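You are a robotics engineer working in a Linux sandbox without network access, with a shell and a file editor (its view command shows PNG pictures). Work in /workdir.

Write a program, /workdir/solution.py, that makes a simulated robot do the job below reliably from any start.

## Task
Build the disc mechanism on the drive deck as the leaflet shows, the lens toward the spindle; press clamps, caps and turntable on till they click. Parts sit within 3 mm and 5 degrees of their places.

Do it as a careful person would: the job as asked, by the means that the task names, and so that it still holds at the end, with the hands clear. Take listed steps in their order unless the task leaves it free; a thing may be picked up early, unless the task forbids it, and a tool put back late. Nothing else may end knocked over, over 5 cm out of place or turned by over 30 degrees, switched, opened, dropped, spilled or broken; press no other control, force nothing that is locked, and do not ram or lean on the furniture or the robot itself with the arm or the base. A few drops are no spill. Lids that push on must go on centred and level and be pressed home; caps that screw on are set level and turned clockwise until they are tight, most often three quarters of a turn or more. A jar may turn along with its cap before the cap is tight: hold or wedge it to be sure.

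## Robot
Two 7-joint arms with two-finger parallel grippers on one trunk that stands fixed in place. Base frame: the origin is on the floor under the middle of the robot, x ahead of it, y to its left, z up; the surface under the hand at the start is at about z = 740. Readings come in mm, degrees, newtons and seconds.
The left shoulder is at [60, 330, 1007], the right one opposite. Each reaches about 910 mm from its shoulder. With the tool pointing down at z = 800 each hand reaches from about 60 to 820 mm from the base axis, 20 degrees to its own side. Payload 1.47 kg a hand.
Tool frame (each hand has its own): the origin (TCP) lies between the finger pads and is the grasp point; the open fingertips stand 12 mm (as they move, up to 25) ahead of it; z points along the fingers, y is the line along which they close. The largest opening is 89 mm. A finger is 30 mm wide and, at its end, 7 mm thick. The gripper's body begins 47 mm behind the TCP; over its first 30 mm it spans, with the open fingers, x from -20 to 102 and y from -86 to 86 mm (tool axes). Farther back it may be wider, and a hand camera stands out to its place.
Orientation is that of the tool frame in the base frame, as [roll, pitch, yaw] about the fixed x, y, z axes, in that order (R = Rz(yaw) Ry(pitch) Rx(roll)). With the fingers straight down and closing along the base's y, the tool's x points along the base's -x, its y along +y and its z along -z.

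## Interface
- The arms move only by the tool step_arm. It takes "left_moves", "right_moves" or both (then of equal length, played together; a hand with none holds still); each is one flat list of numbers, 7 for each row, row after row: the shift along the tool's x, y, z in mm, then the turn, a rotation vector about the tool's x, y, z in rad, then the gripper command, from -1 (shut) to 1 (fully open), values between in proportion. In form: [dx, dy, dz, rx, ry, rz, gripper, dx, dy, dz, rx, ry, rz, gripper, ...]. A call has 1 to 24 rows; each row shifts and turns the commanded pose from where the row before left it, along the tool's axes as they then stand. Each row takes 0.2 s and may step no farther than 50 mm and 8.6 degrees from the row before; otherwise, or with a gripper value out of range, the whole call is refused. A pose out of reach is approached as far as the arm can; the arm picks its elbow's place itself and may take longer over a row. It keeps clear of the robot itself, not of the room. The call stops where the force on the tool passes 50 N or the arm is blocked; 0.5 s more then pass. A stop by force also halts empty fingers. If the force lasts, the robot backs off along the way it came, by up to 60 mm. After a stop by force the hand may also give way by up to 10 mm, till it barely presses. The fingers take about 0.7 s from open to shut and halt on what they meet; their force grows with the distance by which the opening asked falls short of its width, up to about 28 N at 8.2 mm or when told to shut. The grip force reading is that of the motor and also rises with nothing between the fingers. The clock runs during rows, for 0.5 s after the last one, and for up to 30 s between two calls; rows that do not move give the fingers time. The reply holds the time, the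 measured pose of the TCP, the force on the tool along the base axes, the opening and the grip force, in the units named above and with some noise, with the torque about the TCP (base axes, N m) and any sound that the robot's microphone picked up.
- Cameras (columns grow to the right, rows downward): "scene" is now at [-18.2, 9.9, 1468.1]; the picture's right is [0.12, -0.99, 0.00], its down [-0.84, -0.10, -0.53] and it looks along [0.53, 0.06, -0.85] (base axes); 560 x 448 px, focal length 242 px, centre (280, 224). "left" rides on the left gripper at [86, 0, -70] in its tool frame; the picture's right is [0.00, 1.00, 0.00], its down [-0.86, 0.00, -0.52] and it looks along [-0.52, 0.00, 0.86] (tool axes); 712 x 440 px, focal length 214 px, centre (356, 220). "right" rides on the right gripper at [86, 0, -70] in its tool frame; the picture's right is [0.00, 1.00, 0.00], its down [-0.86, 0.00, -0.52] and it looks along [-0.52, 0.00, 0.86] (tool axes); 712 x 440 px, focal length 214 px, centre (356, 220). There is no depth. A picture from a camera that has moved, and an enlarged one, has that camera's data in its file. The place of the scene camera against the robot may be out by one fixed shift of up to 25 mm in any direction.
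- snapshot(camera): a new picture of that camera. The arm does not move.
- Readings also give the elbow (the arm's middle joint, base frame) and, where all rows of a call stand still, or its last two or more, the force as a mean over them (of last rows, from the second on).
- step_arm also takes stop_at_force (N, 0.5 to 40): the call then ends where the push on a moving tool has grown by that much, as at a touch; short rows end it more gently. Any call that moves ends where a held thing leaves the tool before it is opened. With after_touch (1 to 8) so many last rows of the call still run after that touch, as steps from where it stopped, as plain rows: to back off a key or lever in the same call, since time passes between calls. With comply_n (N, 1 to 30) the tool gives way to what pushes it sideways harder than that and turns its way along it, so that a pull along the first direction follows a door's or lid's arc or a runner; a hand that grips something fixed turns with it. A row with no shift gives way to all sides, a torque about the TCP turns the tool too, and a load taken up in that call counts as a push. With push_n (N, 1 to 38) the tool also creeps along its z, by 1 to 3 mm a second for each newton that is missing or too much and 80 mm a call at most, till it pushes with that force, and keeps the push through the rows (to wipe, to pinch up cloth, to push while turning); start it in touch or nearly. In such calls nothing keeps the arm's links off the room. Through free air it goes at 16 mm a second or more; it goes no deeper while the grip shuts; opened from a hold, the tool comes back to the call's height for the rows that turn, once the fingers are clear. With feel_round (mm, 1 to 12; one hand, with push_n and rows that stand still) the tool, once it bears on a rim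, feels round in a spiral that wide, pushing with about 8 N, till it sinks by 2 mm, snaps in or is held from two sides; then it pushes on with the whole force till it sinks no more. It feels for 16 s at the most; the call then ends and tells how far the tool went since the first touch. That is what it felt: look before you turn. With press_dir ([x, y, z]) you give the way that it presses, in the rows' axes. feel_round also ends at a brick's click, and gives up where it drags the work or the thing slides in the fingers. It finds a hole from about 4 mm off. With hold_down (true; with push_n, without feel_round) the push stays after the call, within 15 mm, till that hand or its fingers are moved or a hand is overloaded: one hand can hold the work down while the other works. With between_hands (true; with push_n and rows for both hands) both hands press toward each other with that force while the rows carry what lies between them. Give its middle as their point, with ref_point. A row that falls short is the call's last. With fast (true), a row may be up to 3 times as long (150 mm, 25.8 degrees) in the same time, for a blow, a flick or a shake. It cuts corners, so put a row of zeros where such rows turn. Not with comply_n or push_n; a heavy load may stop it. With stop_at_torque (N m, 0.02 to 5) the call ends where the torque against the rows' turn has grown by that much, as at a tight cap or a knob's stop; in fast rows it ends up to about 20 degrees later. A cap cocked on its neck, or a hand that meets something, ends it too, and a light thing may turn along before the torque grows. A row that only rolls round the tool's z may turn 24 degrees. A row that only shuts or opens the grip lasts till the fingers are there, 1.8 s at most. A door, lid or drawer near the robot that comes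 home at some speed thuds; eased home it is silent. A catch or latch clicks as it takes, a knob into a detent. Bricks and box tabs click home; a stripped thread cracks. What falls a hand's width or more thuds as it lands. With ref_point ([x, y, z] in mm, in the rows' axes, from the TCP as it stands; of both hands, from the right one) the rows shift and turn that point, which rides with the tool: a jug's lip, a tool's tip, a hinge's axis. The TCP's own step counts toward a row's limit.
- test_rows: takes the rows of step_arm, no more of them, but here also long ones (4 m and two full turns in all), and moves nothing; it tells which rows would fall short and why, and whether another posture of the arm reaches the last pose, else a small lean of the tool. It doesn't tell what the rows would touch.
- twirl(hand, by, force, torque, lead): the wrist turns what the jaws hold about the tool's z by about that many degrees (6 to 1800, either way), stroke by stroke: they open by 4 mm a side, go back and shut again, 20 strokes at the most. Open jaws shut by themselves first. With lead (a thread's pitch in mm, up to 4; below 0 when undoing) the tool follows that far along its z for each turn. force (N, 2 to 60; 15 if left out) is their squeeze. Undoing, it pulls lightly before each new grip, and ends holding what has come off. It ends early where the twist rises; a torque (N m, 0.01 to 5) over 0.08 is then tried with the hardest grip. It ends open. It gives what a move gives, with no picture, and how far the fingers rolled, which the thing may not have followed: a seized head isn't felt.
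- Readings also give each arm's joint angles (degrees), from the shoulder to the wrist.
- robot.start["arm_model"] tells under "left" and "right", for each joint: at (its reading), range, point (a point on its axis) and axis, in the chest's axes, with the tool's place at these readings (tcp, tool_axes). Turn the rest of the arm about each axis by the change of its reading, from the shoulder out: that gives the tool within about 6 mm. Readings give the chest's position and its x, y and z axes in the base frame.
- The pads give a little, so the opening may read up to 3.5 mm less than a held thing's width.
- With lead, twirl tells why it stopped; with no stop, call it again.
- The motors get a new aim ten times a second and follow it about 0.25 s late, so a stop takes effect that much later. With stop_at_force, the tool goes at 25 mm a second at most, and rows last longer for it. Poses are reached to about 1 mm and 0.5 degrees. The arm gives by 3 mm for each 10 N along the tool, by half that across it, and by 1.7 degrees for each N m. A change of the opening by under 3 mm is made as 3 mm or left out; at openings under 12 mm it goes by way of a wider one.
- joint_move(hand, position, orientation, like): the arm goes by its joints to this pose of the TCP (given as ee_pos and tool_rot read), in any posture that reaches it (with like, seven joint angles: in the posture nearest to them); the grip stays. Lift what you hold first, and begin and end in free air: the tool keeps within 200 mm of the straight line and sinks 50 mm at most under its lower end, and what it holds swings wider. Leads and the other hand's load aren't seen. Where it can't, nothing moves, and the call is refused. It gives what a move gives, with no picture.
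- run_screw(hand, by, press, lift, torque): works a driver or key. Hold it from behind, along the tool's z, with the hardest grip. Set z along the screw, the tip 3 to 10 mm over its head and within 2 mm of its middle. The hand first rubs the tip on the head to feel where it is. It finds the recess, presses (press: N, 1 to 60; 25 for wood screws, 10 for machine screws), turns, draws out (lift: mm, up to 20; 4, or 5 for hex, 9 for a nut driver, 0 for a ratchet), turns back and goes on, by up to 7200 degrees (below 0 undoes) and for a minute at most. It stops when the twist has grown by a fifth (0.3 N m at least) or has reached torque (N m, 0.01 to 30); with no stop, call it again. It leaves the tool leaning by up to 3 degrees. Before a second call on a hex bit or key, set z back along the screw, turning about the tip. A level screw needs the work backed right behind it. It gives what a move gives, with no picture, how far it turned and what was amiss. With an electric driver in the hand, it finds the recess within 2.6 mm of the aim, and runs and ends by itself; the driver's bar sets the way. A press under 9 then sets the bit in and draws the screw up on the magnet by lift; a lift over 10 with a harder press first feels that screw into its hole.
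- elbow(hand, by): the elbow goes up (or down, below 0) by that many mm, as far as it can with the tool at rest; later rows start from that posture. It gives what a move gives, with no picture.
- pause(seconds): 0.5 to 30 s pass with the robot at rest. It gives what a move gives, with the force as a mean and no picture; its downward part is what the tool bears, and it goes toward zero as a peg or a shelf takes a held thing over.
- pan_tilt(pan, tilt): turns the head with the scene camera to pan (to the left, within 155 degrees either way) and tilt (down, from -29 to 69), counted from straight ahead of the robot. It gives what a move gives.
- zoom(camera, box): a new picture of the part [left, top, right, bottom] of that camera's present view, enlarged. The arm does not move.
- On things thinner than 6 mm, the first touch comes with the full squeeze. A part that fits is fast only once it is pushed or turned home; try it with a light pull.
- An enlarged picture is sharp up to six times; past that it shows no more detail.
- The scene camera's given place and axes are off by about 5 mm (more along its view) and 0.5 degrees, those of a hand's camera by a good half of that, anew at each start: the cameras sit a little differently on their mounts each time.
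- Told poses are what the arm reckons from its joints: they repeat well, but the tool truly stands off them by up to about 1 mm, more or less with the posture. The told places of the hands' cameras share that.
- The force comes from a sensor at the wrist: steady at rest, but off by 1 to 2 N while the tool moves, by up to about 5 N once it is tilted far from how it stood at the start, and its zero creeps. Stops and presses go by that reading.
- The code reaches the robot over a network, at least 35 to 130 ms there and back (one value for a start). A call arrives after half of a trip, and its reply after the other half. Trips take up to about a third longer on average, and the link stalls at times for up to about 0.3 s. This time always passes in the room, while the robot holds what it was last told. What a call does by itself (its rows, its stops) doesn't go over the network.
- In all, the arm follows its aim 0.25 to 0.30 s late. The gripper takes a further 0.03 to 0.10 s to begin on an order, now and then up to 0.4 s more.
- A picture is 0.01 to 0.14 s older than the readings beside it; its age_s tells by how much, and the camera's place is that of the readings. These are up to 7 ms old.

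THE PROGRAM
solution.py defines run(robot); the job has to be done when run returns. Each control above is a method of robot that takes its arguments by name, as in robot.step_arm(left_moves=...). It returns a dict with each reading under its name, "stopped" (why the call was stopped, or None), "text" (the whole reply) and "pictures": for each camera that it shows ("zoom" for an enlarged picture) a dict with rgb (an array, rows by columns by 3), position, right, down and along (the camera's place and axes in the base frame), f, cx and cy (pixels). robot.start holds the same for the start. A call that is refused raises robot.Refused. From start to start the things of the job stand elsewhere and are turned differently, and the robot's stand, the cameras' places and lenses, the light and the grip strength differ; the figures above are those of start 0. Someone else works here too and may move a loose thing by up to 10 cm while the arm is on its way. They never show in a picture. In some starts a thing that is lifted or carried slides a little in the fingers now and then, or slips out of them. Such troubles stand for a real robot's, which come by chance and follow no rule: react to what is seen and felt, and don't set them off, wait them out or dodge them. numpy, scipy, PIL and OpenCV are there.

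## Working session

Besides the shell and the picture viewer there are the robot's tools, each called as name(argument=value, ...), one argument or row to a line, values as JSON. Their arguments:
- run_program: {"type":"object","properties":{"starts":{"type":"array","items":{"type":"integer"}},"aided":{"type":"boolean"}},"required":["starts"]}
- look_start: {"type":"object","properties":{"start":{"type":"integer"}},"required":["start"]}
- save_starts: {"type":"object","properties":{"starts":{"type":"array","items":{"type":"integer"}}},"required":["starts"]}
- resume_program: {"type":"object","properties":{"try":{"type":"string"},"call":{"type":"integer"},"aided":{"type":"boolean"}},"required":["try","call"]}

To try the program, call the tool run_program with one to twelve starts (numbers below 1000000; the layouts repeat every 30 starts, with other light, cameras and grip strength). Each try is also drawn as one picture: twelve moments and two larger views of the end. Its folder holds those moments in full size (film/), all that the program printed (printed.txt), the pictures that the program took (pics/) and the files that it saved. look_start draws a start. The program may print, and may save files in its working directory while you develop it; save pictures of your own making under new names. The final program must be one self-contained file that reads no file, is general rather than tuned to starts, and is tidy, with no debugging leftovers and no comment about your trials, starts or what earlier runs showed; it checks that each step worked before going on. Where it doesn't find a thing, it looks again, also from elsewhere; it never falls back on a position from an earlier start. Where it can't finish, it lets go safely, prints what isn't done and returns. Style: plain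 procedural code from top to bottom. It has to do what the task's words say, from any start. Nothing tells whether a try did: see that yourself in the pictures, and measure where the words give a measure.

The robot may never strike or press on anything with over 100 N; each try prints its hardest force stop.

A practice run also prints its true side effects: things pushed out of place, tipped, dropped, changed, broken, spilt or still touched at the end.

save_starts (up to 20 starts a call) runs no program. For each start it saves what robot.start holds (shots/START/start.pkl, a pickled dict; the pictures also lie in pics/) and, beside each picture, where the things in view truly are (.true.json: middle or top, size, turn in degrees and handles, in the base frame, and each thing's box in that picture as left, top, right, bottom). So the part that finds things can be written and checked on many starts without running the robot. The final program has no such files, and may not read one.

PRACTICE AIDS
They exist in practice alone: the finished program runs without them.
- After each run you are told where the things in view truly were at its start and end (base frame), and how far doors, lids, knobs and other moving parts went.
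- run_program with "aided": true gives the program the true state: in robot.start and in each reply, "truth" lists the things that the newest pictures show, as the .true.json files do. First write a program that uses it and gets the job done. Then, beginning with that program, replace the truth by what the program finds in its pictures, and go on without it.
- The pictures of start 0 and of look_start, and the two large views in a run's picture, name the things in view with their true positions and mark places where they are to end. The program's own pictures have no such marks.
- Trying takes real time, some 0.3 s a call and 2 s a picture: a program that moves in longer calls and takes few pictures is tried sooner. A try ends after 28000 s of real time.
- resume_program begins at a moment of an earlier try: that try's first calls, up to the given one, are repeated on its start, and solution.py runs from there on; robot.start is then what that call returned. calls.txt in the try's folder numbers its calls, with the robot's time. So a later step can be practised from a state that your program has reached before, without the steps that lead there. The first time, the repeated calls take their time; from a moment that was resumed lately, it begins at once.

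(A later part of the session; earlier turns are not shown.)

```bash
cd /workdir && cat src/a_head.py src/b_shape.py src/c_models.py
```

```text
"""Build the disc mechanism on the drive deck, in the order of the leaflet.

Every thing is known by a model of boxes and cones, whose edges are fitted to the pictures of the
hand cameras. Each part is found, taken, looked at in the fingers, set in by feel and checked.
Lengths are in mm and angles in degrees; a pose is a 4 x 4 matrix, in the base frame unless told.
"""
from functools import lru_cache
from types import SimpleNamespace

import cv2
import numpy as np
from scipy import ndimage
from scipy.optimize import least_squares
from scipy.spatial.transform import Rotation

X, Y, Z = np.eye(3)
TABLE_Z, MAT_Z = 740.0, 748.0

cell = SimpleNamespace()  # what is known of the robot and the things; filled in by run


# ---------------------------------------------------------------- poses

def unit(v):
    return v / np.maximum(np.linalg.norm(v, axis=-1, keepdims=True), 1e-9)


def pose(position=(0, 0, 0), axes=np.eye(3)):
    result = np.eye(4)
    result[:3, :3], result[:3, 3] = axes, position
    return result


def shift(x=0.0, y=0.0, z=0.0):
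    return pose((x, y, z))


def turn(axis, degrees):
    return pose(axes=Rotation.from_rotvec(unit(np.asarray(axis, float)) * np.radians(degrees)).as_matrix())


def inverse(frame):
    return pose(-frame[:3, :3].T @ frame[:3, 3], frame[:3, :3].T)


def place(frame, points):
    return np.asarray(points, float) @ frame[:3, :3].T + frame[:3, 3]


def angle(a, b):
    return np.degrees(np.arccos(np.clip(unit(a) @ unit(b), -1, 1)))


def heading(frame):
    return np.degrees(np.arctan2(frame[1, 0], frame[0, 0]))


def rotation_vector(axes):
    return cv2.Rodrigues(np.ascontiguousarray(axes))[0].ravel()


def nudged(frame, step):
    """The pose shifted by step[:3] and turned about its own origin by step[3:] (rad)."""
    return pose(frame[:3, 3] + step[:3], cv2.Rodrigues(np.array(step[3:], float))[0] @ frame[:3, :3])


def offset(frame, reference):
    """The step that takes the reference to the pose."""
    return np.r_[frame[:3, 3] - reference[:3, 3], rotation_vector(frame[:3, :3] @ reference[:3, :3].T)]


def aligning(a, b):
    """The smallest turn that takes direction a to direction b."""
    axis = np.cross(a, b)
    if np.linalg.norm(axis) < 1e-9:
        axis = np.cross(a, X if abs(a[0]) < 0.9 else Y)
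    return turn(axis, angle(a, b))


# ---------------------------------------------------------------- shapes

PAINTS = {  # ranges of log(red / green), log(green / blue) and log brightness, all against the mat's grey
    'black': ((-0.3, 0.12), (-0.35, 0.15), (-4, -0.6)), 'white': ((-0.03, 0.04), (-0.05, 0.05), (0.08, 1)),
    'blue': ((-0.8, -0.2), (-0.8, -0.25), (-1, 1)), 'green': ((-0.9, -0.25), (0.12, 0.55), (-1.3, 1)),
    'red': ((0.55, 1.6), (-0.06, 0.2), (-0.9, 1)), 'orange': ((0.32, 0.7), (0.26, 1.3), (-0.7, 1)),
    'gold': ((0.08, 0.34), (0.45, 1.5), (-0.9, 1)), 'cream': ((0.02, 0.1), (0.11, 0.25), (-0.1, 1)),
    'steel': ((-0.05, 0.1), (-0.07, 0.14), (-0.7, 1))}


def box(x0, x1, y0, y1, z0, z1, paint=None):
    return [SimpleNamespace(round=False, low=np.minimum([x0, y0, z0], [x1, y1, z1]).astype(float),
                            high=np.maximum([x0, y0, z0], [x1, y1, z1]).astype(float), paint=paint)]


def lathe(profile, paint=None, at=(0, 0)):
    """Cones about an upright axis, from a rising list of (radius, height)."""
    return [SimpleNamespace(round=True, at=np.array(at, float), r0=r0, z0=z0, r1=r1, z1=z1, paint=paint)
            for (r0, z0), (r1, z1) in zip(profile, profile[1:]) if z1 > z0]


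def circle(centre, radius, spacing):
    """Points and tangents round a level circle."""
    count = max(8, int(2 * np.pi * radius / spacing))
    a = (np.arange(count) + 0.5) * 2 * np.pi / count
    ring = np.c_[np.cos(a), np.sin(a), np.zeros(count)]
    return np.c_[centre + radius * ring, np.cross(Z, ring)]


def line(a, b, spacing):
    """Points and tangents along a straight edge."""
    count = int(round(np.linalg.norm(b - a) / spacing))
    along = (np.arange(count)[:, None] + 0.5) / max(count, 1)
    return np.c_[a + along * (b - a), np.tile(unit(b - a), (count, 1))]


def edge_list(solids, marks, spacing):
    """The solids' sharp edges, and the level circles (x, y, z, radius) marked on them."""
    edges, circles = [], set(marks)
    for s in solids:
        if s.round:
            circles |= {(*s.at, s.z0, s.r0), (*s.at, s.z1, s.r1)}
            continue
        for axis in range(3):
            for corner in ((0, 0), (0, 1), (1, 0), (1, 1)):
                a = np.where(np.insert(corner, axis, 0), s.high, s.low)
                b = np.where(np.insert(corner, axis, 1), s.high, s.low)
                edges.append(line(a, b, spacing))
    return edges + [circle(np.array(c[:3]), c[3], spacing) for c in sorted(circles)]


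def shape(solids, marks=(), spacing=1.5):
    """A model: its solids, and points on its edges."""
    boxes, cones = [s for s in solids if not s.round], [s for s in solids if s.round]
    edges = np.vstack(edge_list(solids, marks, spacing))
    low, high = edges[:, :3].min(0), edges[:, :3].max(0)
    hoops = [circle(np.array([*s.at, z]), s.r0, 3) for s in cones for z in np.arange(s.z0 + 3, s.z1 - 1, 3)]
    return SimpleNamespace(
        solids=solids, marks=marks, spacing=spacing, edges=edges, points=np.vstack([edges, *hoops])[:, :3],
        low=low, high=high, middle=(low + high) / 2, radius=np.linalg.norm(edges[:, :3] - (low + high) / 2, axis=1).max(),
        boxes=np.array([[s.low, s.high] for s in boxes]).reshape(-1, 2, 3),
        cones=np.array([[*s.at, s.r0, s.z0, s.r1, s.z1] for s in cones]).reshape(-1, 6),
        paints=np.array([list(PAINTS).index(s.paint) if s.paint else -1 for s in boxes + cones]))


def cast(model, eye, rays, inset=0.06):
    """How far along each ray from the eye each solid is met, in ray lengths; inf for a miss."""
    rays = np.where(np.abs(rays) < 1e-9, 1e-9, rays)[:, None, :]
    a = (model.boxes[:, 0] + inset - eye) / rays
    b = (model.boxes[:, 1] - inset - eye) / rays
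    enter, leave = np.minimum(a, b).max(2), np.maximum(a, b).min(2)
    cones = model.cones
    to_axis, flat = cones[:, :2] - eye[:2], rays[:, 0, :2]
    square = (flat ** 2).sum(1)[:, None]
    nearest = flat @ to_axis.T / square
    radius = np.minimum(cones[:, 2], cones[:, 4]) - inset
    spread = nearest ** 2 - ((to_axis ** 2).sum(1) - radius ** 2) / square
    half = np.where(spread > 0, np.sqrt(np.abs(spread)), -1e6)
    a = (cones[:, 3] + inset - eye[2]) / rays[..., 2]
    b = (cones[:, 5] - inset - eye[2]) / rays[..., 2]
    enter = np.hstack([enter, np.maximum(nearest - half, np.minimum(a, b))])
    leave = np.hstack([leave, np.minimum(nearest + half, np.maximum(a, b))])
    return np.where((enter < leave) & (leave > 0), enter, np.inf)


def outline(model, eye):
    """Points and tangents on the sides of the model's cones where the eye sees them end."""
    found = [np.zeros((0, 6))]
    for x, y, r0, z0, r1, z1 in model.cones:
        cosine = (r0 + (r1 - r0) / (z1 - z0) * (eye[2] - z0)) / max(np.hypot(eye[0] - x, eye[1] - y), 1e-6)
        if abs(cosine) < 1 and z1 - z0 > model.spacing:
            for a in np.arctan2(eye[1] - y, eye[0] - x) + np.arccos(cosine) * np.array([-1, 1]):
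                found.append(line(np.array([x + r0 * np.cos(a), y + r0 * np.sin(a), z0]),
                                  np.array([x + r1 * np.cos(a), y + r1 * np.sin(a), z1]), model.spacing))
    return np.vstack(found)


def visible_edges(model, eye):
    edges = np.vstack([model.edges, outline(model, eye)])
    return edges[cast(model, eye, edges[:, :3] - eye).min(1) > 1]


# ---------------------------------------------------------------- the things of the job

PINS = {'cream gear': (-72.0, 6.8, 58), 'orange gear': (-68.5, -37.7, 52),
        'white gear': (62.0, 38.0, 58), 'blue gear': (-38.0, 30.8, 52)}
SPINDLE_RING, MOTOR_RINGS = (2.0, -10.0), ((-88.0, -45.0), (86.8, 38.0))
SADDLES_X, RAILS_Y = (30.0, 98.0), (10.0, -30.0)


def deck_shape():
    solids = box(-111.7, 111.7, -71.7, 71.7, 0, 8) + box(-105.6, 105.6, -65.7, 65.7, 17.5, 19.9)
    marks = []
    for at in ((98, -58), (0, -58), (0, 58), (-98, 58)):
        solids += lathe([(2.7, 20), (2.7, 20.7)], at=at)
    for x, y, top in PINS.values():
        solids += lathe([(4, 20), (4, 35.1), (2, 35.1), (2, top - 3.8), (0.8, top)], at=(x, y))
    for at in (SPINDLE_RING, *MOTOR_RINGS):
        solids += lathe([(14.8, 20), (14.8, 25.9)], at=at)
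        marks.append((*at, 25.9, 13.5))
    for x, outward in zip(SADDLES_X, (-1, 1)):
        solids += box(x - 3.9, x + 3.9, -35.9, 15.9, 20, 29.7) + box(x - 3.9, x + 3.9, -22.9, 2.9, 29.7, 34)
        for y in (0, -20):
            solids += lathe([(1.8, 34), (1.8, 39.4), (0.7, 42)], at=(x, y))
        for y in RAILS_Y:
            solids += box(x - 4, x + 4, y + 3.6, y + 5.5, 29.7, 33.9) + box(x - 4, x + 4, y - 3.6, y - 5.5, 29.7, 33.9)
            solids += box(x + 5.2 * outward, x + 7 * outward, y - 5.6, y + 5.6, 29.7, 33.9)
    return shape(solids, marks, 2.0)


def gear_shape(radius, paint):
    solids = lathe([(radius - 0.9, 0), (radius - 0.9, 4), (6.5, 4), (6.5, 14.6)], paint)
    return shape(solids, [(0, 0, 14.6, 2.2), (0, 0, 4, radius + 0.7), (0, 0, 4, radius - 3.4)], 1.2)


MOTOR_BODY = [(12, 0), (12, 13), (11, 14)]
SHAPES = {
    'gear motor': shape(lathe(MOTOR_BODY, 'gold') + lathe([(3.6, 14), (3.6, 22)], 'steel'), [(0, 0, 22, 5.2)], 1.2),
    'spindle motor': shape(lathe(MOTOR_BODY, 'steel') + lathe([(3.4, 14), (3.4, 15.3)], 'gold')
                           + lathe([(1.5, 15.3), (1.5, 22.4), (0.6, 25)], 'steel'), (), 1.2),
    'rail': shape(lathe([(2, -37.5), (2, 37.5)]), (), 1.2),
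    'clamp': shape(box(-4.5, 4.5, -25, 25, 0, 4, 'green') + box(-4, 4, -6, 6, 4, 14, 'green'),
                   [(0, 10, 0, 2.2), (0, -10, 0, 2.2), (0, 10, 4, 2.2), (0, -10, 4, 2.2)], 1.2),
    'pickup': shape(box(-14, 14, -14.3, 14.3, 0, 17.8, 'steel') + box(-10.8, 10.8, -25.7, 25.7, 6.2, 9.2, 'steel')
                    + box(3.7, 12.8, -10.8, 10.8, 17.8, 18.1, 'orange')
                    + lathe([(5.2, 17.8), (5.2, 18.5)], 'black', (-5.2, 0))
                    + lathe([(3.2, 18.5), (3.2, 19)], 'blue', (-5.2, 0)), (), 1.5),
    'cream gear': gear_shape(28, 'cream'),
    'orange gear': gear_shape(16, 'orange'),
    'white gear': gear_shape(20, 'white'),
    'blue gear': gear_shape(13, 'blue'),
    'cap': shape(lathe([(6.5, 0), (6.5, 11), (5.6, 12)], 'red'), [(0, 0, 8.5, 6.5)], 0.9),
    'turntable': shape(lathe([(14, 0), (14, 1.5), (6.9, 1.5), (6.9, 11.6)], 'black')
                       + lathe([(7.3, 11.6), (7.3, 12), (5.4, 14)], 'gold'), (), 1.2),
}
MARK = {'gear motor': 'gold', 'clamp': 'green', 'pickup': 'orange', 'cream gear': 'cream', 'orange gear': 'orange',
        'blue gear': 'blue', 'cap': 'red', 'turntable': 'black'}
LEAST_SCORE = {'cap': 3, 'clamp': 3.5, 'blue gear': 5, 'cream gear': 4.5, 'turntable': 5, 'orange gear': 5.5,
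               'gear motor': 4.5, 'pickup': 4.5, 'white gear': 4.5, 'spindle motor': 3.3, 'rail': 2.8}  # plainest first
UPRIGHT, UPSIDE_DOWN, ALL_ROUND = (np.eye(4), [0]), (turn(X, 180), [0]), range(0, 360, 15)
LIES = {kind: [UPRIGHT] for kind in SHAPES} | {  # attitudes, each with the yaws that differ
    'rail': [(turn(Y, 90), range(0, 180, 3))], 'clamp': [(turn(Y, 90), range(0, 360, 8))],
    'pickup': [(np.eye(4), range(0, 360, 8))], 'cap': [UPRIGHT, UPSIDE_DOWN]}
RARELY_LIES = {
    'gear motor': [(turn(Y, 90), ALL_ROUND), (turn(Y, 128), ALL_ROUND), UPSIDE_DOWN],
    'spindle motor': [(turn(Y, 90), ALL_ROUND), (turn(Y, 134), ALL_ROUND)],
    'rail': [(turn(Y, 90 - slope), range(0, 360, 3)) for slope in (7, 12)],
    'clamp': [(turn(Y, degrees), range(0, 180, 8)) for degrees in (0, 180)],
    'pickup': [(turn(Y, degrees), range(0, 360, 10)) for degrees in (90, 180, 270)],
    'cream gear': [UPSIDE_DOWN, (turn(Y, 154), ALL_ROUND)], 'white gear': [UPSIDE_DOWN, (turn(Y, 143), ALL_ROUND)],
    'orange gear': [UPSIDE_DOWN, (turn(Y, 134), ALL_ROUND)], 'blue gear': [UPSIDE_DOWN, (turn(Y, 124), ALL_ROUND)],
    'cap': [(turn(Y, 90), ALL_ROUND)], 'turntable': [UPSIDE_DOWN, (turn(Y, 123), ALL_ROUND)]}
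HOLDS = {  # upright grips: the width, the fingertips' height over the part's origin, and the yaws
    'gear motor': [(24, 7.5, ALL_ROUND)], 'spindle motor': [(24, 7.5, ALL_ROUND)], 'rail': [(4, -1.5, (0, 180))],
    'clamp': [(8, 5, (90, 270))], 'pickup': [(28, 8, (90, 270)), (28.6, 10.5, (0, 180))],
    'cap': [(13, 2.5, ALL_ROUND)], 'turntable': [(14, 3.5, ALL_ROUND)]} | {gear: [(13, 5.8, ALL_ROUND)] for gear in PINS}
STEPS = (  # the leaflet's order: the kind, its seat on the deck, and how far over its seat it first meets the deck
    [('gear motor', shift(*ring, 20), 6) for ring in MOTOR_RINGS] + [('spindle motor', shift(*SPINDLE_RING, 20), 6)]
    + [('rail', shift(64, y, 31.7) @ turn(Y, 90), 4.5) for y in RAILS_Y]
    + [('clamp', shift(x, -10, 34), 8) for x in SADDLES_X] + [('pickup', shift(64, -10, 27.5), 7)]
    + [(gear, shift(x, y, 35.1), top - 35.1) for gear, (x, y, top) in PINS.items()]
    + [('cap', shift(*PINS[gear][:2], 50), 8) for gear in ('cream gear', 'white gear')]
    + [('turntable', shift(*SPINDLE_RING, 36), 9)])
CLICKS = ('clamp', 'cap', 'turntable')
DECK = deck_shape()
DECK_BLOCK = shape(box(-113, 113, -73, 73, 0, 21), (), 50)
MAT = shape(box(-160, 160, -380, 380, -40, 0), (), 8)
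BORDERS = ([((x, -380, z), (x, 380, z), 5) for x in (-160, 160) for z in (0, -8)]  # edges of mat and table, with widths
           + [((-160, y, z), (160, y, z), 5) for y in (-380, 380) for z in (0, -8)] + [((-203, -700, -8), (-203, 700, -8), 12)])
STANDS = shape([s for x in (30.5, 71.5) for y in (-182, -238) for s in box(x - 7, x + 7, y - 3, y + 3, 0, 13)])
LEAFLET = shape(box(0, 3, -210, 210, 0, 297), (), 8)
LEAFLET_LEAN = 30
SURROUNDINGS = shape(  # in the mat's frame: the rack on the left, the wall, and the cloth and bench on the right
    box(-830, 90, 620, 1000, 578, 624) + box(-830, 90, 620, 1000, -748, 330) + box(40, 90, 620, 670, 330, 1050)
    + box(-830, -780, 620, 670, 330, 1050) + box(520, 700, -1000, 1000, -748, 1050)
    + box(-200, 300, -680, -470, -8, 45) + box(-200, 500, -1300, -680, -8, 230), (), 40)


def tip_ahead(gap):
    """How far the fingertips stand ahead of the TCP at this opening."""
    return 24.75 - 53 + np.sqrt(53 ** 2 - ((gap - 19) / 2) ** 2)


def finger_solids(gap):
    tip, solids = tip_ahead(gap), []
    for side in (-1, 1):
        inner = side * gap / 2
        solids += box(-15, 15, inner, inner + side * 7, tip - 40, tip)
        solids += box(-8, 8, inner + side * 7, inner + side * 12.5, tip - 40, tip - 7)
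        solids += box(-14, 14, inner + side * 3, inner + side * 24, -50, tip - 36)
        solids += box(-7, 7, inner + side * 24, side * (0.35 * gap + 55), -75, tip - 52)
    return solids


HAND_BODY = (box(-27, 27, -53, 53, -100, -46) + box(-38, 38, -56, 53, -250, -100) + box(-58, -27, -17, 17, -123, -79))
HAND_CAMERA = box(74, 100, -16, 16, -100, -63) + box(100, 111, -16, 16, -95, -72) + box(30, 80, -7, 7, -128, -88)
```

```bash
cd /workdir && cat src/d_fit.py src/e_move.py
```

```text
# ---------------------------------------------------------------- fitting models to pictures

def make_view(picture, mount=np.eye(4), blockers=()):
    """A picture with its camera's pose, and the (model, pose) pairs that may hide things in it."""
    axes = Rotation.from_matrix(np.column_stack([picture[k] for k in ('right', 'down', 'along')])).as_matrix()
    return SimpleNamespace(camera=pose(picture['position'], axes) @ mount, f=picture['f'],
                           centre=np.array([picture['cx'], picture['cy']]) - 0.5,
                           rgb=picture['rgb'], blurred={}, blockers=list(blockers))


def project(view, points):
    """Pixels and depths of points."""
    local = place(inverse(view.camera), points)
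    depth = np.maximum(local[..., 2:], 1e-3)
    return view.centre + view.f * local[..., :2] / depth, depth[..., 0]


def in_sight(view, points, margin=3):
    pixels, depth = project(view, points)
    size = np.array(view.rgb.shape[1::-1])
    seen = (depth > 10) & (pixels > margin).all(1) & (pixels < size - 1 - margin).all(1)
    for model, frame in view.blockers:
        back = inverse(frame)
        eye = place(back, view.camera[:3, 3])
        seen[seen] = cast(model, eye, place(back, points[seen]) - eye).min(1) > 1
    return seen


def sample(view, pixels, blur):
    """The colours at an array of pixels, after a blur of about that many pixels."""
    level = int(np.clip(round(2 * np.log2(max(blur, 0.1))), -1, 6))
    if level not in view.blurred:
        view.blurred[level] = cv2.GaussianBlur(view.rgb.astype(np.float32), (0, 0), 2 ** (level / 2))
    grid = pixels.reshape(len(pixels), -1, 2).astype(np.float32)
    colours = cv2.remap(view.blurred[level], grid, None, cv2.INTER_LINEAR, borderMode=cv2.BORDER_REPLICATE)
    return colours.reshape(*pixels.shape[:-1], 3)


def edges_in_view(view, model, frame):
    """The model's edge points and tangents that the view shows, in the model's frame."""
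    edges = visible_edges(model, place(inverse(frame), view.camera[:3, 3]))
    points = place(frame, edges[:, :3])
    end_on = np.abs((unit(points - view.camera[:3, 3]) * (edges[:, 3:] @ frame[:3, :3].T)).sum(1)) > 0.96
    return edges[in_sight(view, points) & ~end_on]


def match_edges(view, edges, frame, reach):
    """For each edge point the best edge of the picture within about reach mm of it.

    Gives the points, the directions in which they were searched, how far off the picture's edges
    lie that way (mm), and how well each is matched (0 to 1).
    """
    points = place(frame, edges[:, :3])
    pixels, depth = project(view, points)
    along = unit(project(view, points + 0.1 * edges[:, 3:] @ frame[:3, :3].T)[0] - pixels)
    across = along[:, ::-1] * [-1, 1]
    rays = (pixels - view.centre) / view.f
    normals = np.c_[across, -(across * rays).sum(1)] @ view.camera[:3, :3].T
    scale = view.f / np.median(depth)
    step = max(0.6, reach * scale / 5)
    steps = np.arange(-12, 13) * step
    sideways = np.linspace(-1, 1, 5) * max(1.5, 0.6 * scale, 1.5 * step)
    grid = (pixels[:, None, None] + steps[:, None, None] * across[:, None, None]
            + sideways[:, None] * along[:, None, None])
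    profile = sample(view, grid, 0.8 * step).mean(2)
    change = np.linalg.norm(profile[:, 2:] - profile[:, :-2], axis=2)
    before, here, after = change[:, :-2], change[:, 1:-1], change[:, 2:]
    peak = (here >= before) & (here > after)
    fine = np.where(peak, 0.5 * (before - after) / np.minimum(before - 2 * here + after, -1e-6), 0)
    distance = (steps[2:-2] + fine * step) * (depth / view.f)[:, None]
    contrast = here / (profile[:, 2:-2].mean(2) + 25) * max(1, 1.5 / step)
    quality = peak * contrast ** 2 / (contrast ** 2 + 0.07 ** 2) * np.exp(-0.5 * (distance / max(reach, 0.7 / scale)) ** 2)
    best = (quality * contrast ** 0.25).argmax(1)[:, None]
    return (points, normals, np.take_along_axis(distance, best, 1)[:, 0], np.take_along_axis(quality, best, 1)[:, 0])


def firmness(shifts, turns, axes=np.eye(3)):
    """How firmly a pose is known that is good to these shifts (mm) and turns (degrees) along the axes."""
    spread = np.r_[np.broadcast_to(shifts, 3), np.radians(np.broadcast_to(turns, 3))]
    both = np.kron(np.eye(2), axes)
    return both @ np.diag(spread ** -2.0) @ both.T


def fit(views, model, frame, reaches=(2, 1.4, 1, 0.7, 0.5, 0.3, 0.2, 0.15), known=None):
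    """Draw a pose onto the edges in the views; known is a (pose, firmness) that holds it too.

    Gives the pose, and the share of the model's edges that the views bear out.
    """
    support = 0.0
    for reach in reaches:
        normal, right, qualities = firmness(4 * reach, 20 * reach), np.zeros(6), []
        for view in views:
            edges = edges_in_view(view, model, frame)
            if len(edges) < 4:
                continue
            points, normals, distance, quality = match_edges(view, edges, frame, reach)
            rows = np.c_[normals, np.cross(points - frame[:3, 3], normals)]
            weights = quality / (0.25 + reach) ** 2
            normal += rows.T @ (rows * weights[:, None])
            right += rows.T @ (weights * distance)
            qualities.append(quality)
        if not qualities:
            return frame, 0.0
        if known:
            normal += known[1]
            right += known[1] @ offset(known[0], frame)
        frame = nudged(frame, np.linalg.solve(normal, right))
        support = np.concatenate(qualities).mean()
    return frame, support


# ---------------------------------------------------------------- the arms

HANDS = ('left', 'right')
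SIDE = {'left': 1, 'right': -1}
DOWN = turn(Y, 180)  # fingers straight down, camera toward the robot
FULL_GAP = 89.2
READY = np.array([0.0, -35, 0, 135, 0, 80, 80])
PARKED = np.array([0.0, -62, 0, 125, 0, 117, 0])


def other(hand):
    return HANDS[1 - HANDS.index(hand)]


def arm_chain(hand, joints):
    """The tool's pose at these joint angles (rad), with a point on each joint's axis and the axis."""
    arm = cell.arms[hand]
    chain, points, axes = arm.chest, [], []
    for point, axis, change in zip(arm.points, arm.axes, joints - arm.joints):
        points.append(place(chain, point))
        axes.append(chain[:3, :3] @ axis)
        about = cv2.Rodrigues(axis * change)[0]
        chain = chain @ pose(point - about @ point, about)
    return chain @ arm.tool, np.array(points), np.array(axes)


def bearing(hand, position):
    """The direction from the shoulder to a place, counted from straight ahead."""
    away = position - place(cell.arms[hand].chest, cell.arms[hand].points[0])
    return np.degrees(np.arctan2(away[1], away[0]))


def posture(hand, tool):
    """Joint angles (degrees) with the elbow up that reach the pose well inside their ranges, or None."""
    upright = aligning(tool[:3, 2], -Z) @ tool
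    toward = bearing(hand, place(tool, [0, 0, -250]))
    roll = SIDE[hand] * (heading(upright) - toward)
    joints = np.radians([-SIDE[hand] * toward, 20, 0, 105, 0, 55, (roll + 180) % 360 - 180])
    for _ in range(30):
        reached, points, axes = arm_chain(hand, joints)
        error = np.r_[offset(tool, reached) * [1, 1, 1, 300, 300, 300], -100 * joints[2]]
        if np.abs(error).max() < 0.01:
            joints = (np.degrees(joints) + 180) % 360 - 180
            inside = 20 < joints[3] < 165 and abs(joints[4]) < 110 and -60 < joints[5] < 150 and abs(joints[6]) < 150
            return joints if inside else None
        slope = np.r_[np.cross(axes, reached[:3, 3] - points).T, 300 * axes.T, 100 * np.eye(7)[2:3]]
        step = np.linalg.solve(slope.T @ slope + 100 * np.eye(7), slope.T @ error)
        joints = joints + step * min(1, 0.5 / np.abs(step).max())
    return None


def tool_pose(hand):
    axes = Rotation.from_euler('xyz', cell.reading[hand + '_tool_rot'], degrees=True).as_matrix()
    return pose(cell.reading[hand + '_ee_pos'], axes)


def joint_angles(hand):
    return np.array(cell.reading[hand + '_joint angles'])


def finger_gap(hand):
    return cell.reading[hand + '_finger_gap']


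def waypoints(start, goal, step):
    """Poses a row apart on the straight way from the start to the goal."""
    whole = offset(goal, start)
    count = int(np.ceil(max(np.linalg.norm(whole[:3]) / step, np.linalg.norm(whole[3:]) / 0.13) - 1e-3))
    return [nudged(start, whole * (row + 1) / count) for row in range(count)]


def rows_through(hand, poses):
    arm, rows = cell.arms[hand], []
    for before, after in zip([arm.aim] + poses, poses):
        relative = inverse(before) @ after
        rows += [*relative[:3, 3], *rotation_vector(relative[:3, :3]), 2 * arm.opening / FULL_GAP - 1]
    return {hand + '_moves': [float(value) for value in rows]}


def play(hand, poses, **options):
    """Take the tool through the poses. Tells whether it ran to the end without a stop."""
    arm = cell.arms[hand]
    for first in range(0, len(poses), 24):
        piece = poses[first:first + 24]
        cell.reading = cell.robot.step_arm(**rows_through(hand, piece), **options)
        cell.clicked |= 'click' in cell.reading['text']
        arm.aim = piece[-1]
        behind = offset(tool_pose(hand), arm.aim)
        if cell.reading['stopped'] or np.linalg.norm(behind[:3]) > 3 or np.linalg.norm(behind[3:]) > 0.03:
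            arm.aim = tool_pose(hand)
            return False
    return True


def move(hand, goal, step=45.0, **options):
    """A short straight move."""
    return play(hand, waypoints(cell.arms[hand].aim, goal, step), **options)


def set_opening(hand, gap):
    arm = cell.arms[hand]
    if arm.opening != min(gap, FULL_GAP):
        arm.opening = float(min(gap, FULL_GAP))
        play(hand, [arm.aim] * 2)


def settle(hand, goal):
    """Take out what the tool is still short of a pose that it has nearly reached."""
    for _ in range(4):
        error = offset(goal, tool_pose(hand))
        if np.linalg.norm(error[:3] * [1, 1, 0.5]) < 0.3 and np.linalg.norm(error[3:]) < 0.008:
            break
        if not move(hand, nudged(cell.arms[hand].aim, error)):
            return False
    return True


def swing(hand, joints):
    """Go by the joints into this posture. Tells whether the arm got there."""
    goal = arm_chain(hand, np.radians(joints))[0]
    orientation = Rotation.from_matrix(goal[:3, :3]).as_euler('xyz', degrees=True)
    try:
        cell.reading = cell.robot.joint_move(hand=hand, position=goal[:3, 3].tolist(),
                                             orientation=orientation.tolist(), like=joints.tolist())
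    except cell.robot.Refused:
        return False
    arrived = not cell.reading['stopped'] and np.linalg.norm(tool_pose(hand)[:3, 3] - goal[:3, 3]) < 3
    cell.arms[hand].aim = goal if arrived else tool_pose(hand)
    return arrived


# ---------------------------------------------------------------- keeping clear

def surface_points(solids, spacing):
    """Points all over the faces of boxes."""
    found = []
    for s in solids:
        ticks = [np.linspace(a, b, int(np.ceil((b - a) / spacing)) + 1) for a, b in zip(s.low, s.high)]
        grid = np.stack(np.meshgrid(*ticks), -1).reshape(-1, 3)
        found.append(grid[((grid == s.low) | (grid == s.high)).any(1)])
    return np.vstack(found)


BODY_POINTS = surface_points(HAND_BODY + HAND_CAMERA, 12)


@lru_cache
def finger_points(gap):
    """Points on the fingers, closer together toward the tips, whose corners are rounded."""
    solids = finger_solids(gap)
    points = np.vstack([surface_points(solids[0:2] + solids[4:6], 3.5), surface_points(solids[2:4] + solids[6:8], 8)])
    corner = (np.abs(points[:, 0]) == 15) & (points[:, 2] == tip_ahead(gap))
    points[corner] -= np.sign(points[corner]) * [0.9, 0, 0.9]
    return points


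def distances(model, frame, points):
    """How far each point lies outside the model; below 0 inside."""
    local = place(inverse(frame), points)[:, None, :]
    beyond = np.maximum(model.boxes[:, 0] - local, local - model.boxes[:, 1])
    cones = model.cones
    radial = np.linalg.norm(local[..., :2] - cones[:, :2], axis=2) - np.maximum(cones[:, 2], cones[:, 4])
    axial = np.maximum(cones[:, 3] - local[..., 2], local[..., 2] - cones[:, 5])
    beyond = np.concatenate([beyond, np.stack([radial, axial, np.full_like(axial, -1e3)], 2)], 1)
    return (np.linalg.norm(np.maximum(beyond, 0), axis=2) + np.minimum(beyond.max(2), 0)).min(1)


def things(but=None):
    """The (model, pose) of everything known to stand on the table, the mat aside."""
    fixed = [(DECK, cell.deck), (STANDS, cell.mat), (LEAFLET, cell.leaflet), (SURROUNDINGS, cell.mat)]
    parts = [(SHAPES[part.kind], part.frame) for part in cell.parts if part is not but and part.frame is not None]
    return [(model, frame) for model, frame in fixed if frame is not None] + parts


def room_for(points, obstacles, enough=20.0):
    """The least distance from the points to the obstacles, counted up to enough."""
    least = enough
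    for model, frame in obstacles:
        local = place(inverse(frame), points)
        near = points[((local > model.low - least - 1) & (local < model.high + least + 1)).all(1)]
        if len(near):
            least = min(least, distances(model, frame, near).min())
    return least


def over_ground(points):
    """The least height of the points over the table and the mat."""
    return min(points[:, 2].min() - TABLE_Z, room_for(points, [(MAT, cell.mat)], 100))


def ground_z(position):
    on_mat = (np.abs(place(inverse(cell.mat), position)[:2]) < (160, 380)).all()
    return MAT_Z if on_mat else TABLE_Z


def link_points(hand, joints):
    """Points along the middle of the arm, from the shoulder to the hand."""
    tool, points, axes = arm_chain(hand, np.radians(joints))
    forearm = points[4] + axes[4] * ((points[3] - points[4]) @ axes[4])
    corners = [points[1], points[3], forearm, points[5], place(tool, -220 * Z), place(tool, -60 * Z)]
    return np.vstack([np.linspace(a, b, 6) for a, b in zip(corners, corners[1:])])


def arm_room(hand, joints):
    """How much room the arm's links have in this posture, the other arm counted."""
    links = link_points(hand, joints)
    others = link_points(other(hand), joint_angles(other(hand)))
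    between = np.linalg.norm(links[:, None] - others, axis=2).min()
    return min(min(over_ground(links), room_for(links[:-2], things(), 100)) - 50, between - 150)


def within_reach(hand, tool, but=None):
    """Whether the arm reaches the pose with its links and the hand's body clear of everything."""
    body, obstacles = place(tool, BODY_POINTS), things(but)
    if over_ground(body) < 8 or room_for(body, obstacles, 8) < 6:
        return False
    joints = posture(hand, tool)
    if joints is None:
        return False
    links = link_points(hand, joints)[:-5]
    low = links[14:][links[14:, 2] < 1130]
    return (over_ground(links) > 75 and room_for(links, obstacles, 75) > 70
            and (np.linalg.norm(low[:, :2] - links[0, :2], axis=1) > 190).all())


def raised(frame, height):
    return shift(z=height) @ frame


def swing_clear(hand, joints):
    """Swing into the posture high over the table, by way of another one where the arm has no room."""
    def clear(start, end, margin):
        needed = min(margin, arm_room(hand, start))
        for between in np.linspace(start, end, 16)[1:]:
            body = place(arm_chain(hand, np.radians(between))[0], BODY_POINTS[::5])
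            if arm_room(hand, between) < needed or body[:, 2].min() < 900 or room_for(body, things(), 40) < 30:
                return False
        return True

    now = joint_angles(hand)
    if clear(now, joints, 25):
        return swing(hand, joints)
    chance = np.random.default_rng(0)
    for margin in np.linspace(20, -10, 2000):
        detour = now + chance.random() * (joints - now) + chance.normal(size=7) * [20, 20, 20, 12, 12, 10, 0]
        if clear(now, detour, margin) and clear(detour, joints, margin):
            return swing(hand, detour) and swing(hand, joints)
    return False


def travel(hand, goal, but=None):
    """Go up clear of everything, across, and down to the goal. Tells whether the tool got there."""
    arm = cell.arms[hand]
    park(other(hand))
    if arm.parked and not swing_clear(hand, READY):
        return False
    arm.parked = False
    points = np.vstack([BODY_POINTS, finger_points(round(finger_gap(hand)))[::5]])
    if arm.holds:
        points = np.vstack([points, place(arm.grip, SHAPES[arm.holds.kind].points[::3])])
    obstacles = things(but or arm.holds)

    def clear(joints):
        swept = place(arm_chain(hand, np.radians(joints))[0], points)
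        return over_ground(swept) > 25 and room_for(swept, obstacles, 12) > 11 and arm_room(hand, joints) > 15

    for floor in MAT_Z + np.array([32, 55, 76, 110, 150, 200]):
        start, end = [raised(frame, max(0, floor - place(frame, points)[:, 2].min())) for frame in (arm.aim, goal)]
        first, last = posture(hand, start), posture(hand, end)
        if first is not None and last is not None and all(map(clear, np.linspace(first, last, 20))):
            return move(hand, start) and swing(hand, last) and move(hand, goal, 25)
    if np.abs(joint_angles(hand) - READY).max() < 5:
        return False
    toward = arm_chain(hand, np.radians(READY))[0][:3, 3] - arm.aim[:3, 3]
    return (move(hand, raised(arm.aim, max(0, 900 - arm.aim[2, 3]))) and move(hand, pose(0.3 * toward) @ arm.aim)
            and swing_clear(hand, READY) and travel(hand, goal, but))


def park(hand):
    """Fold the arm back over its shoulder."""
    arm = cell.arms[hand]
    if not arm.parked:
        move(hand, raised(arm.aim, max(0, 900 - arm.aim[2, 3])))
        arm.parked = swing_clear(hand, np.r_[PARKED[:6], joint_angles(hand)[6]])
```

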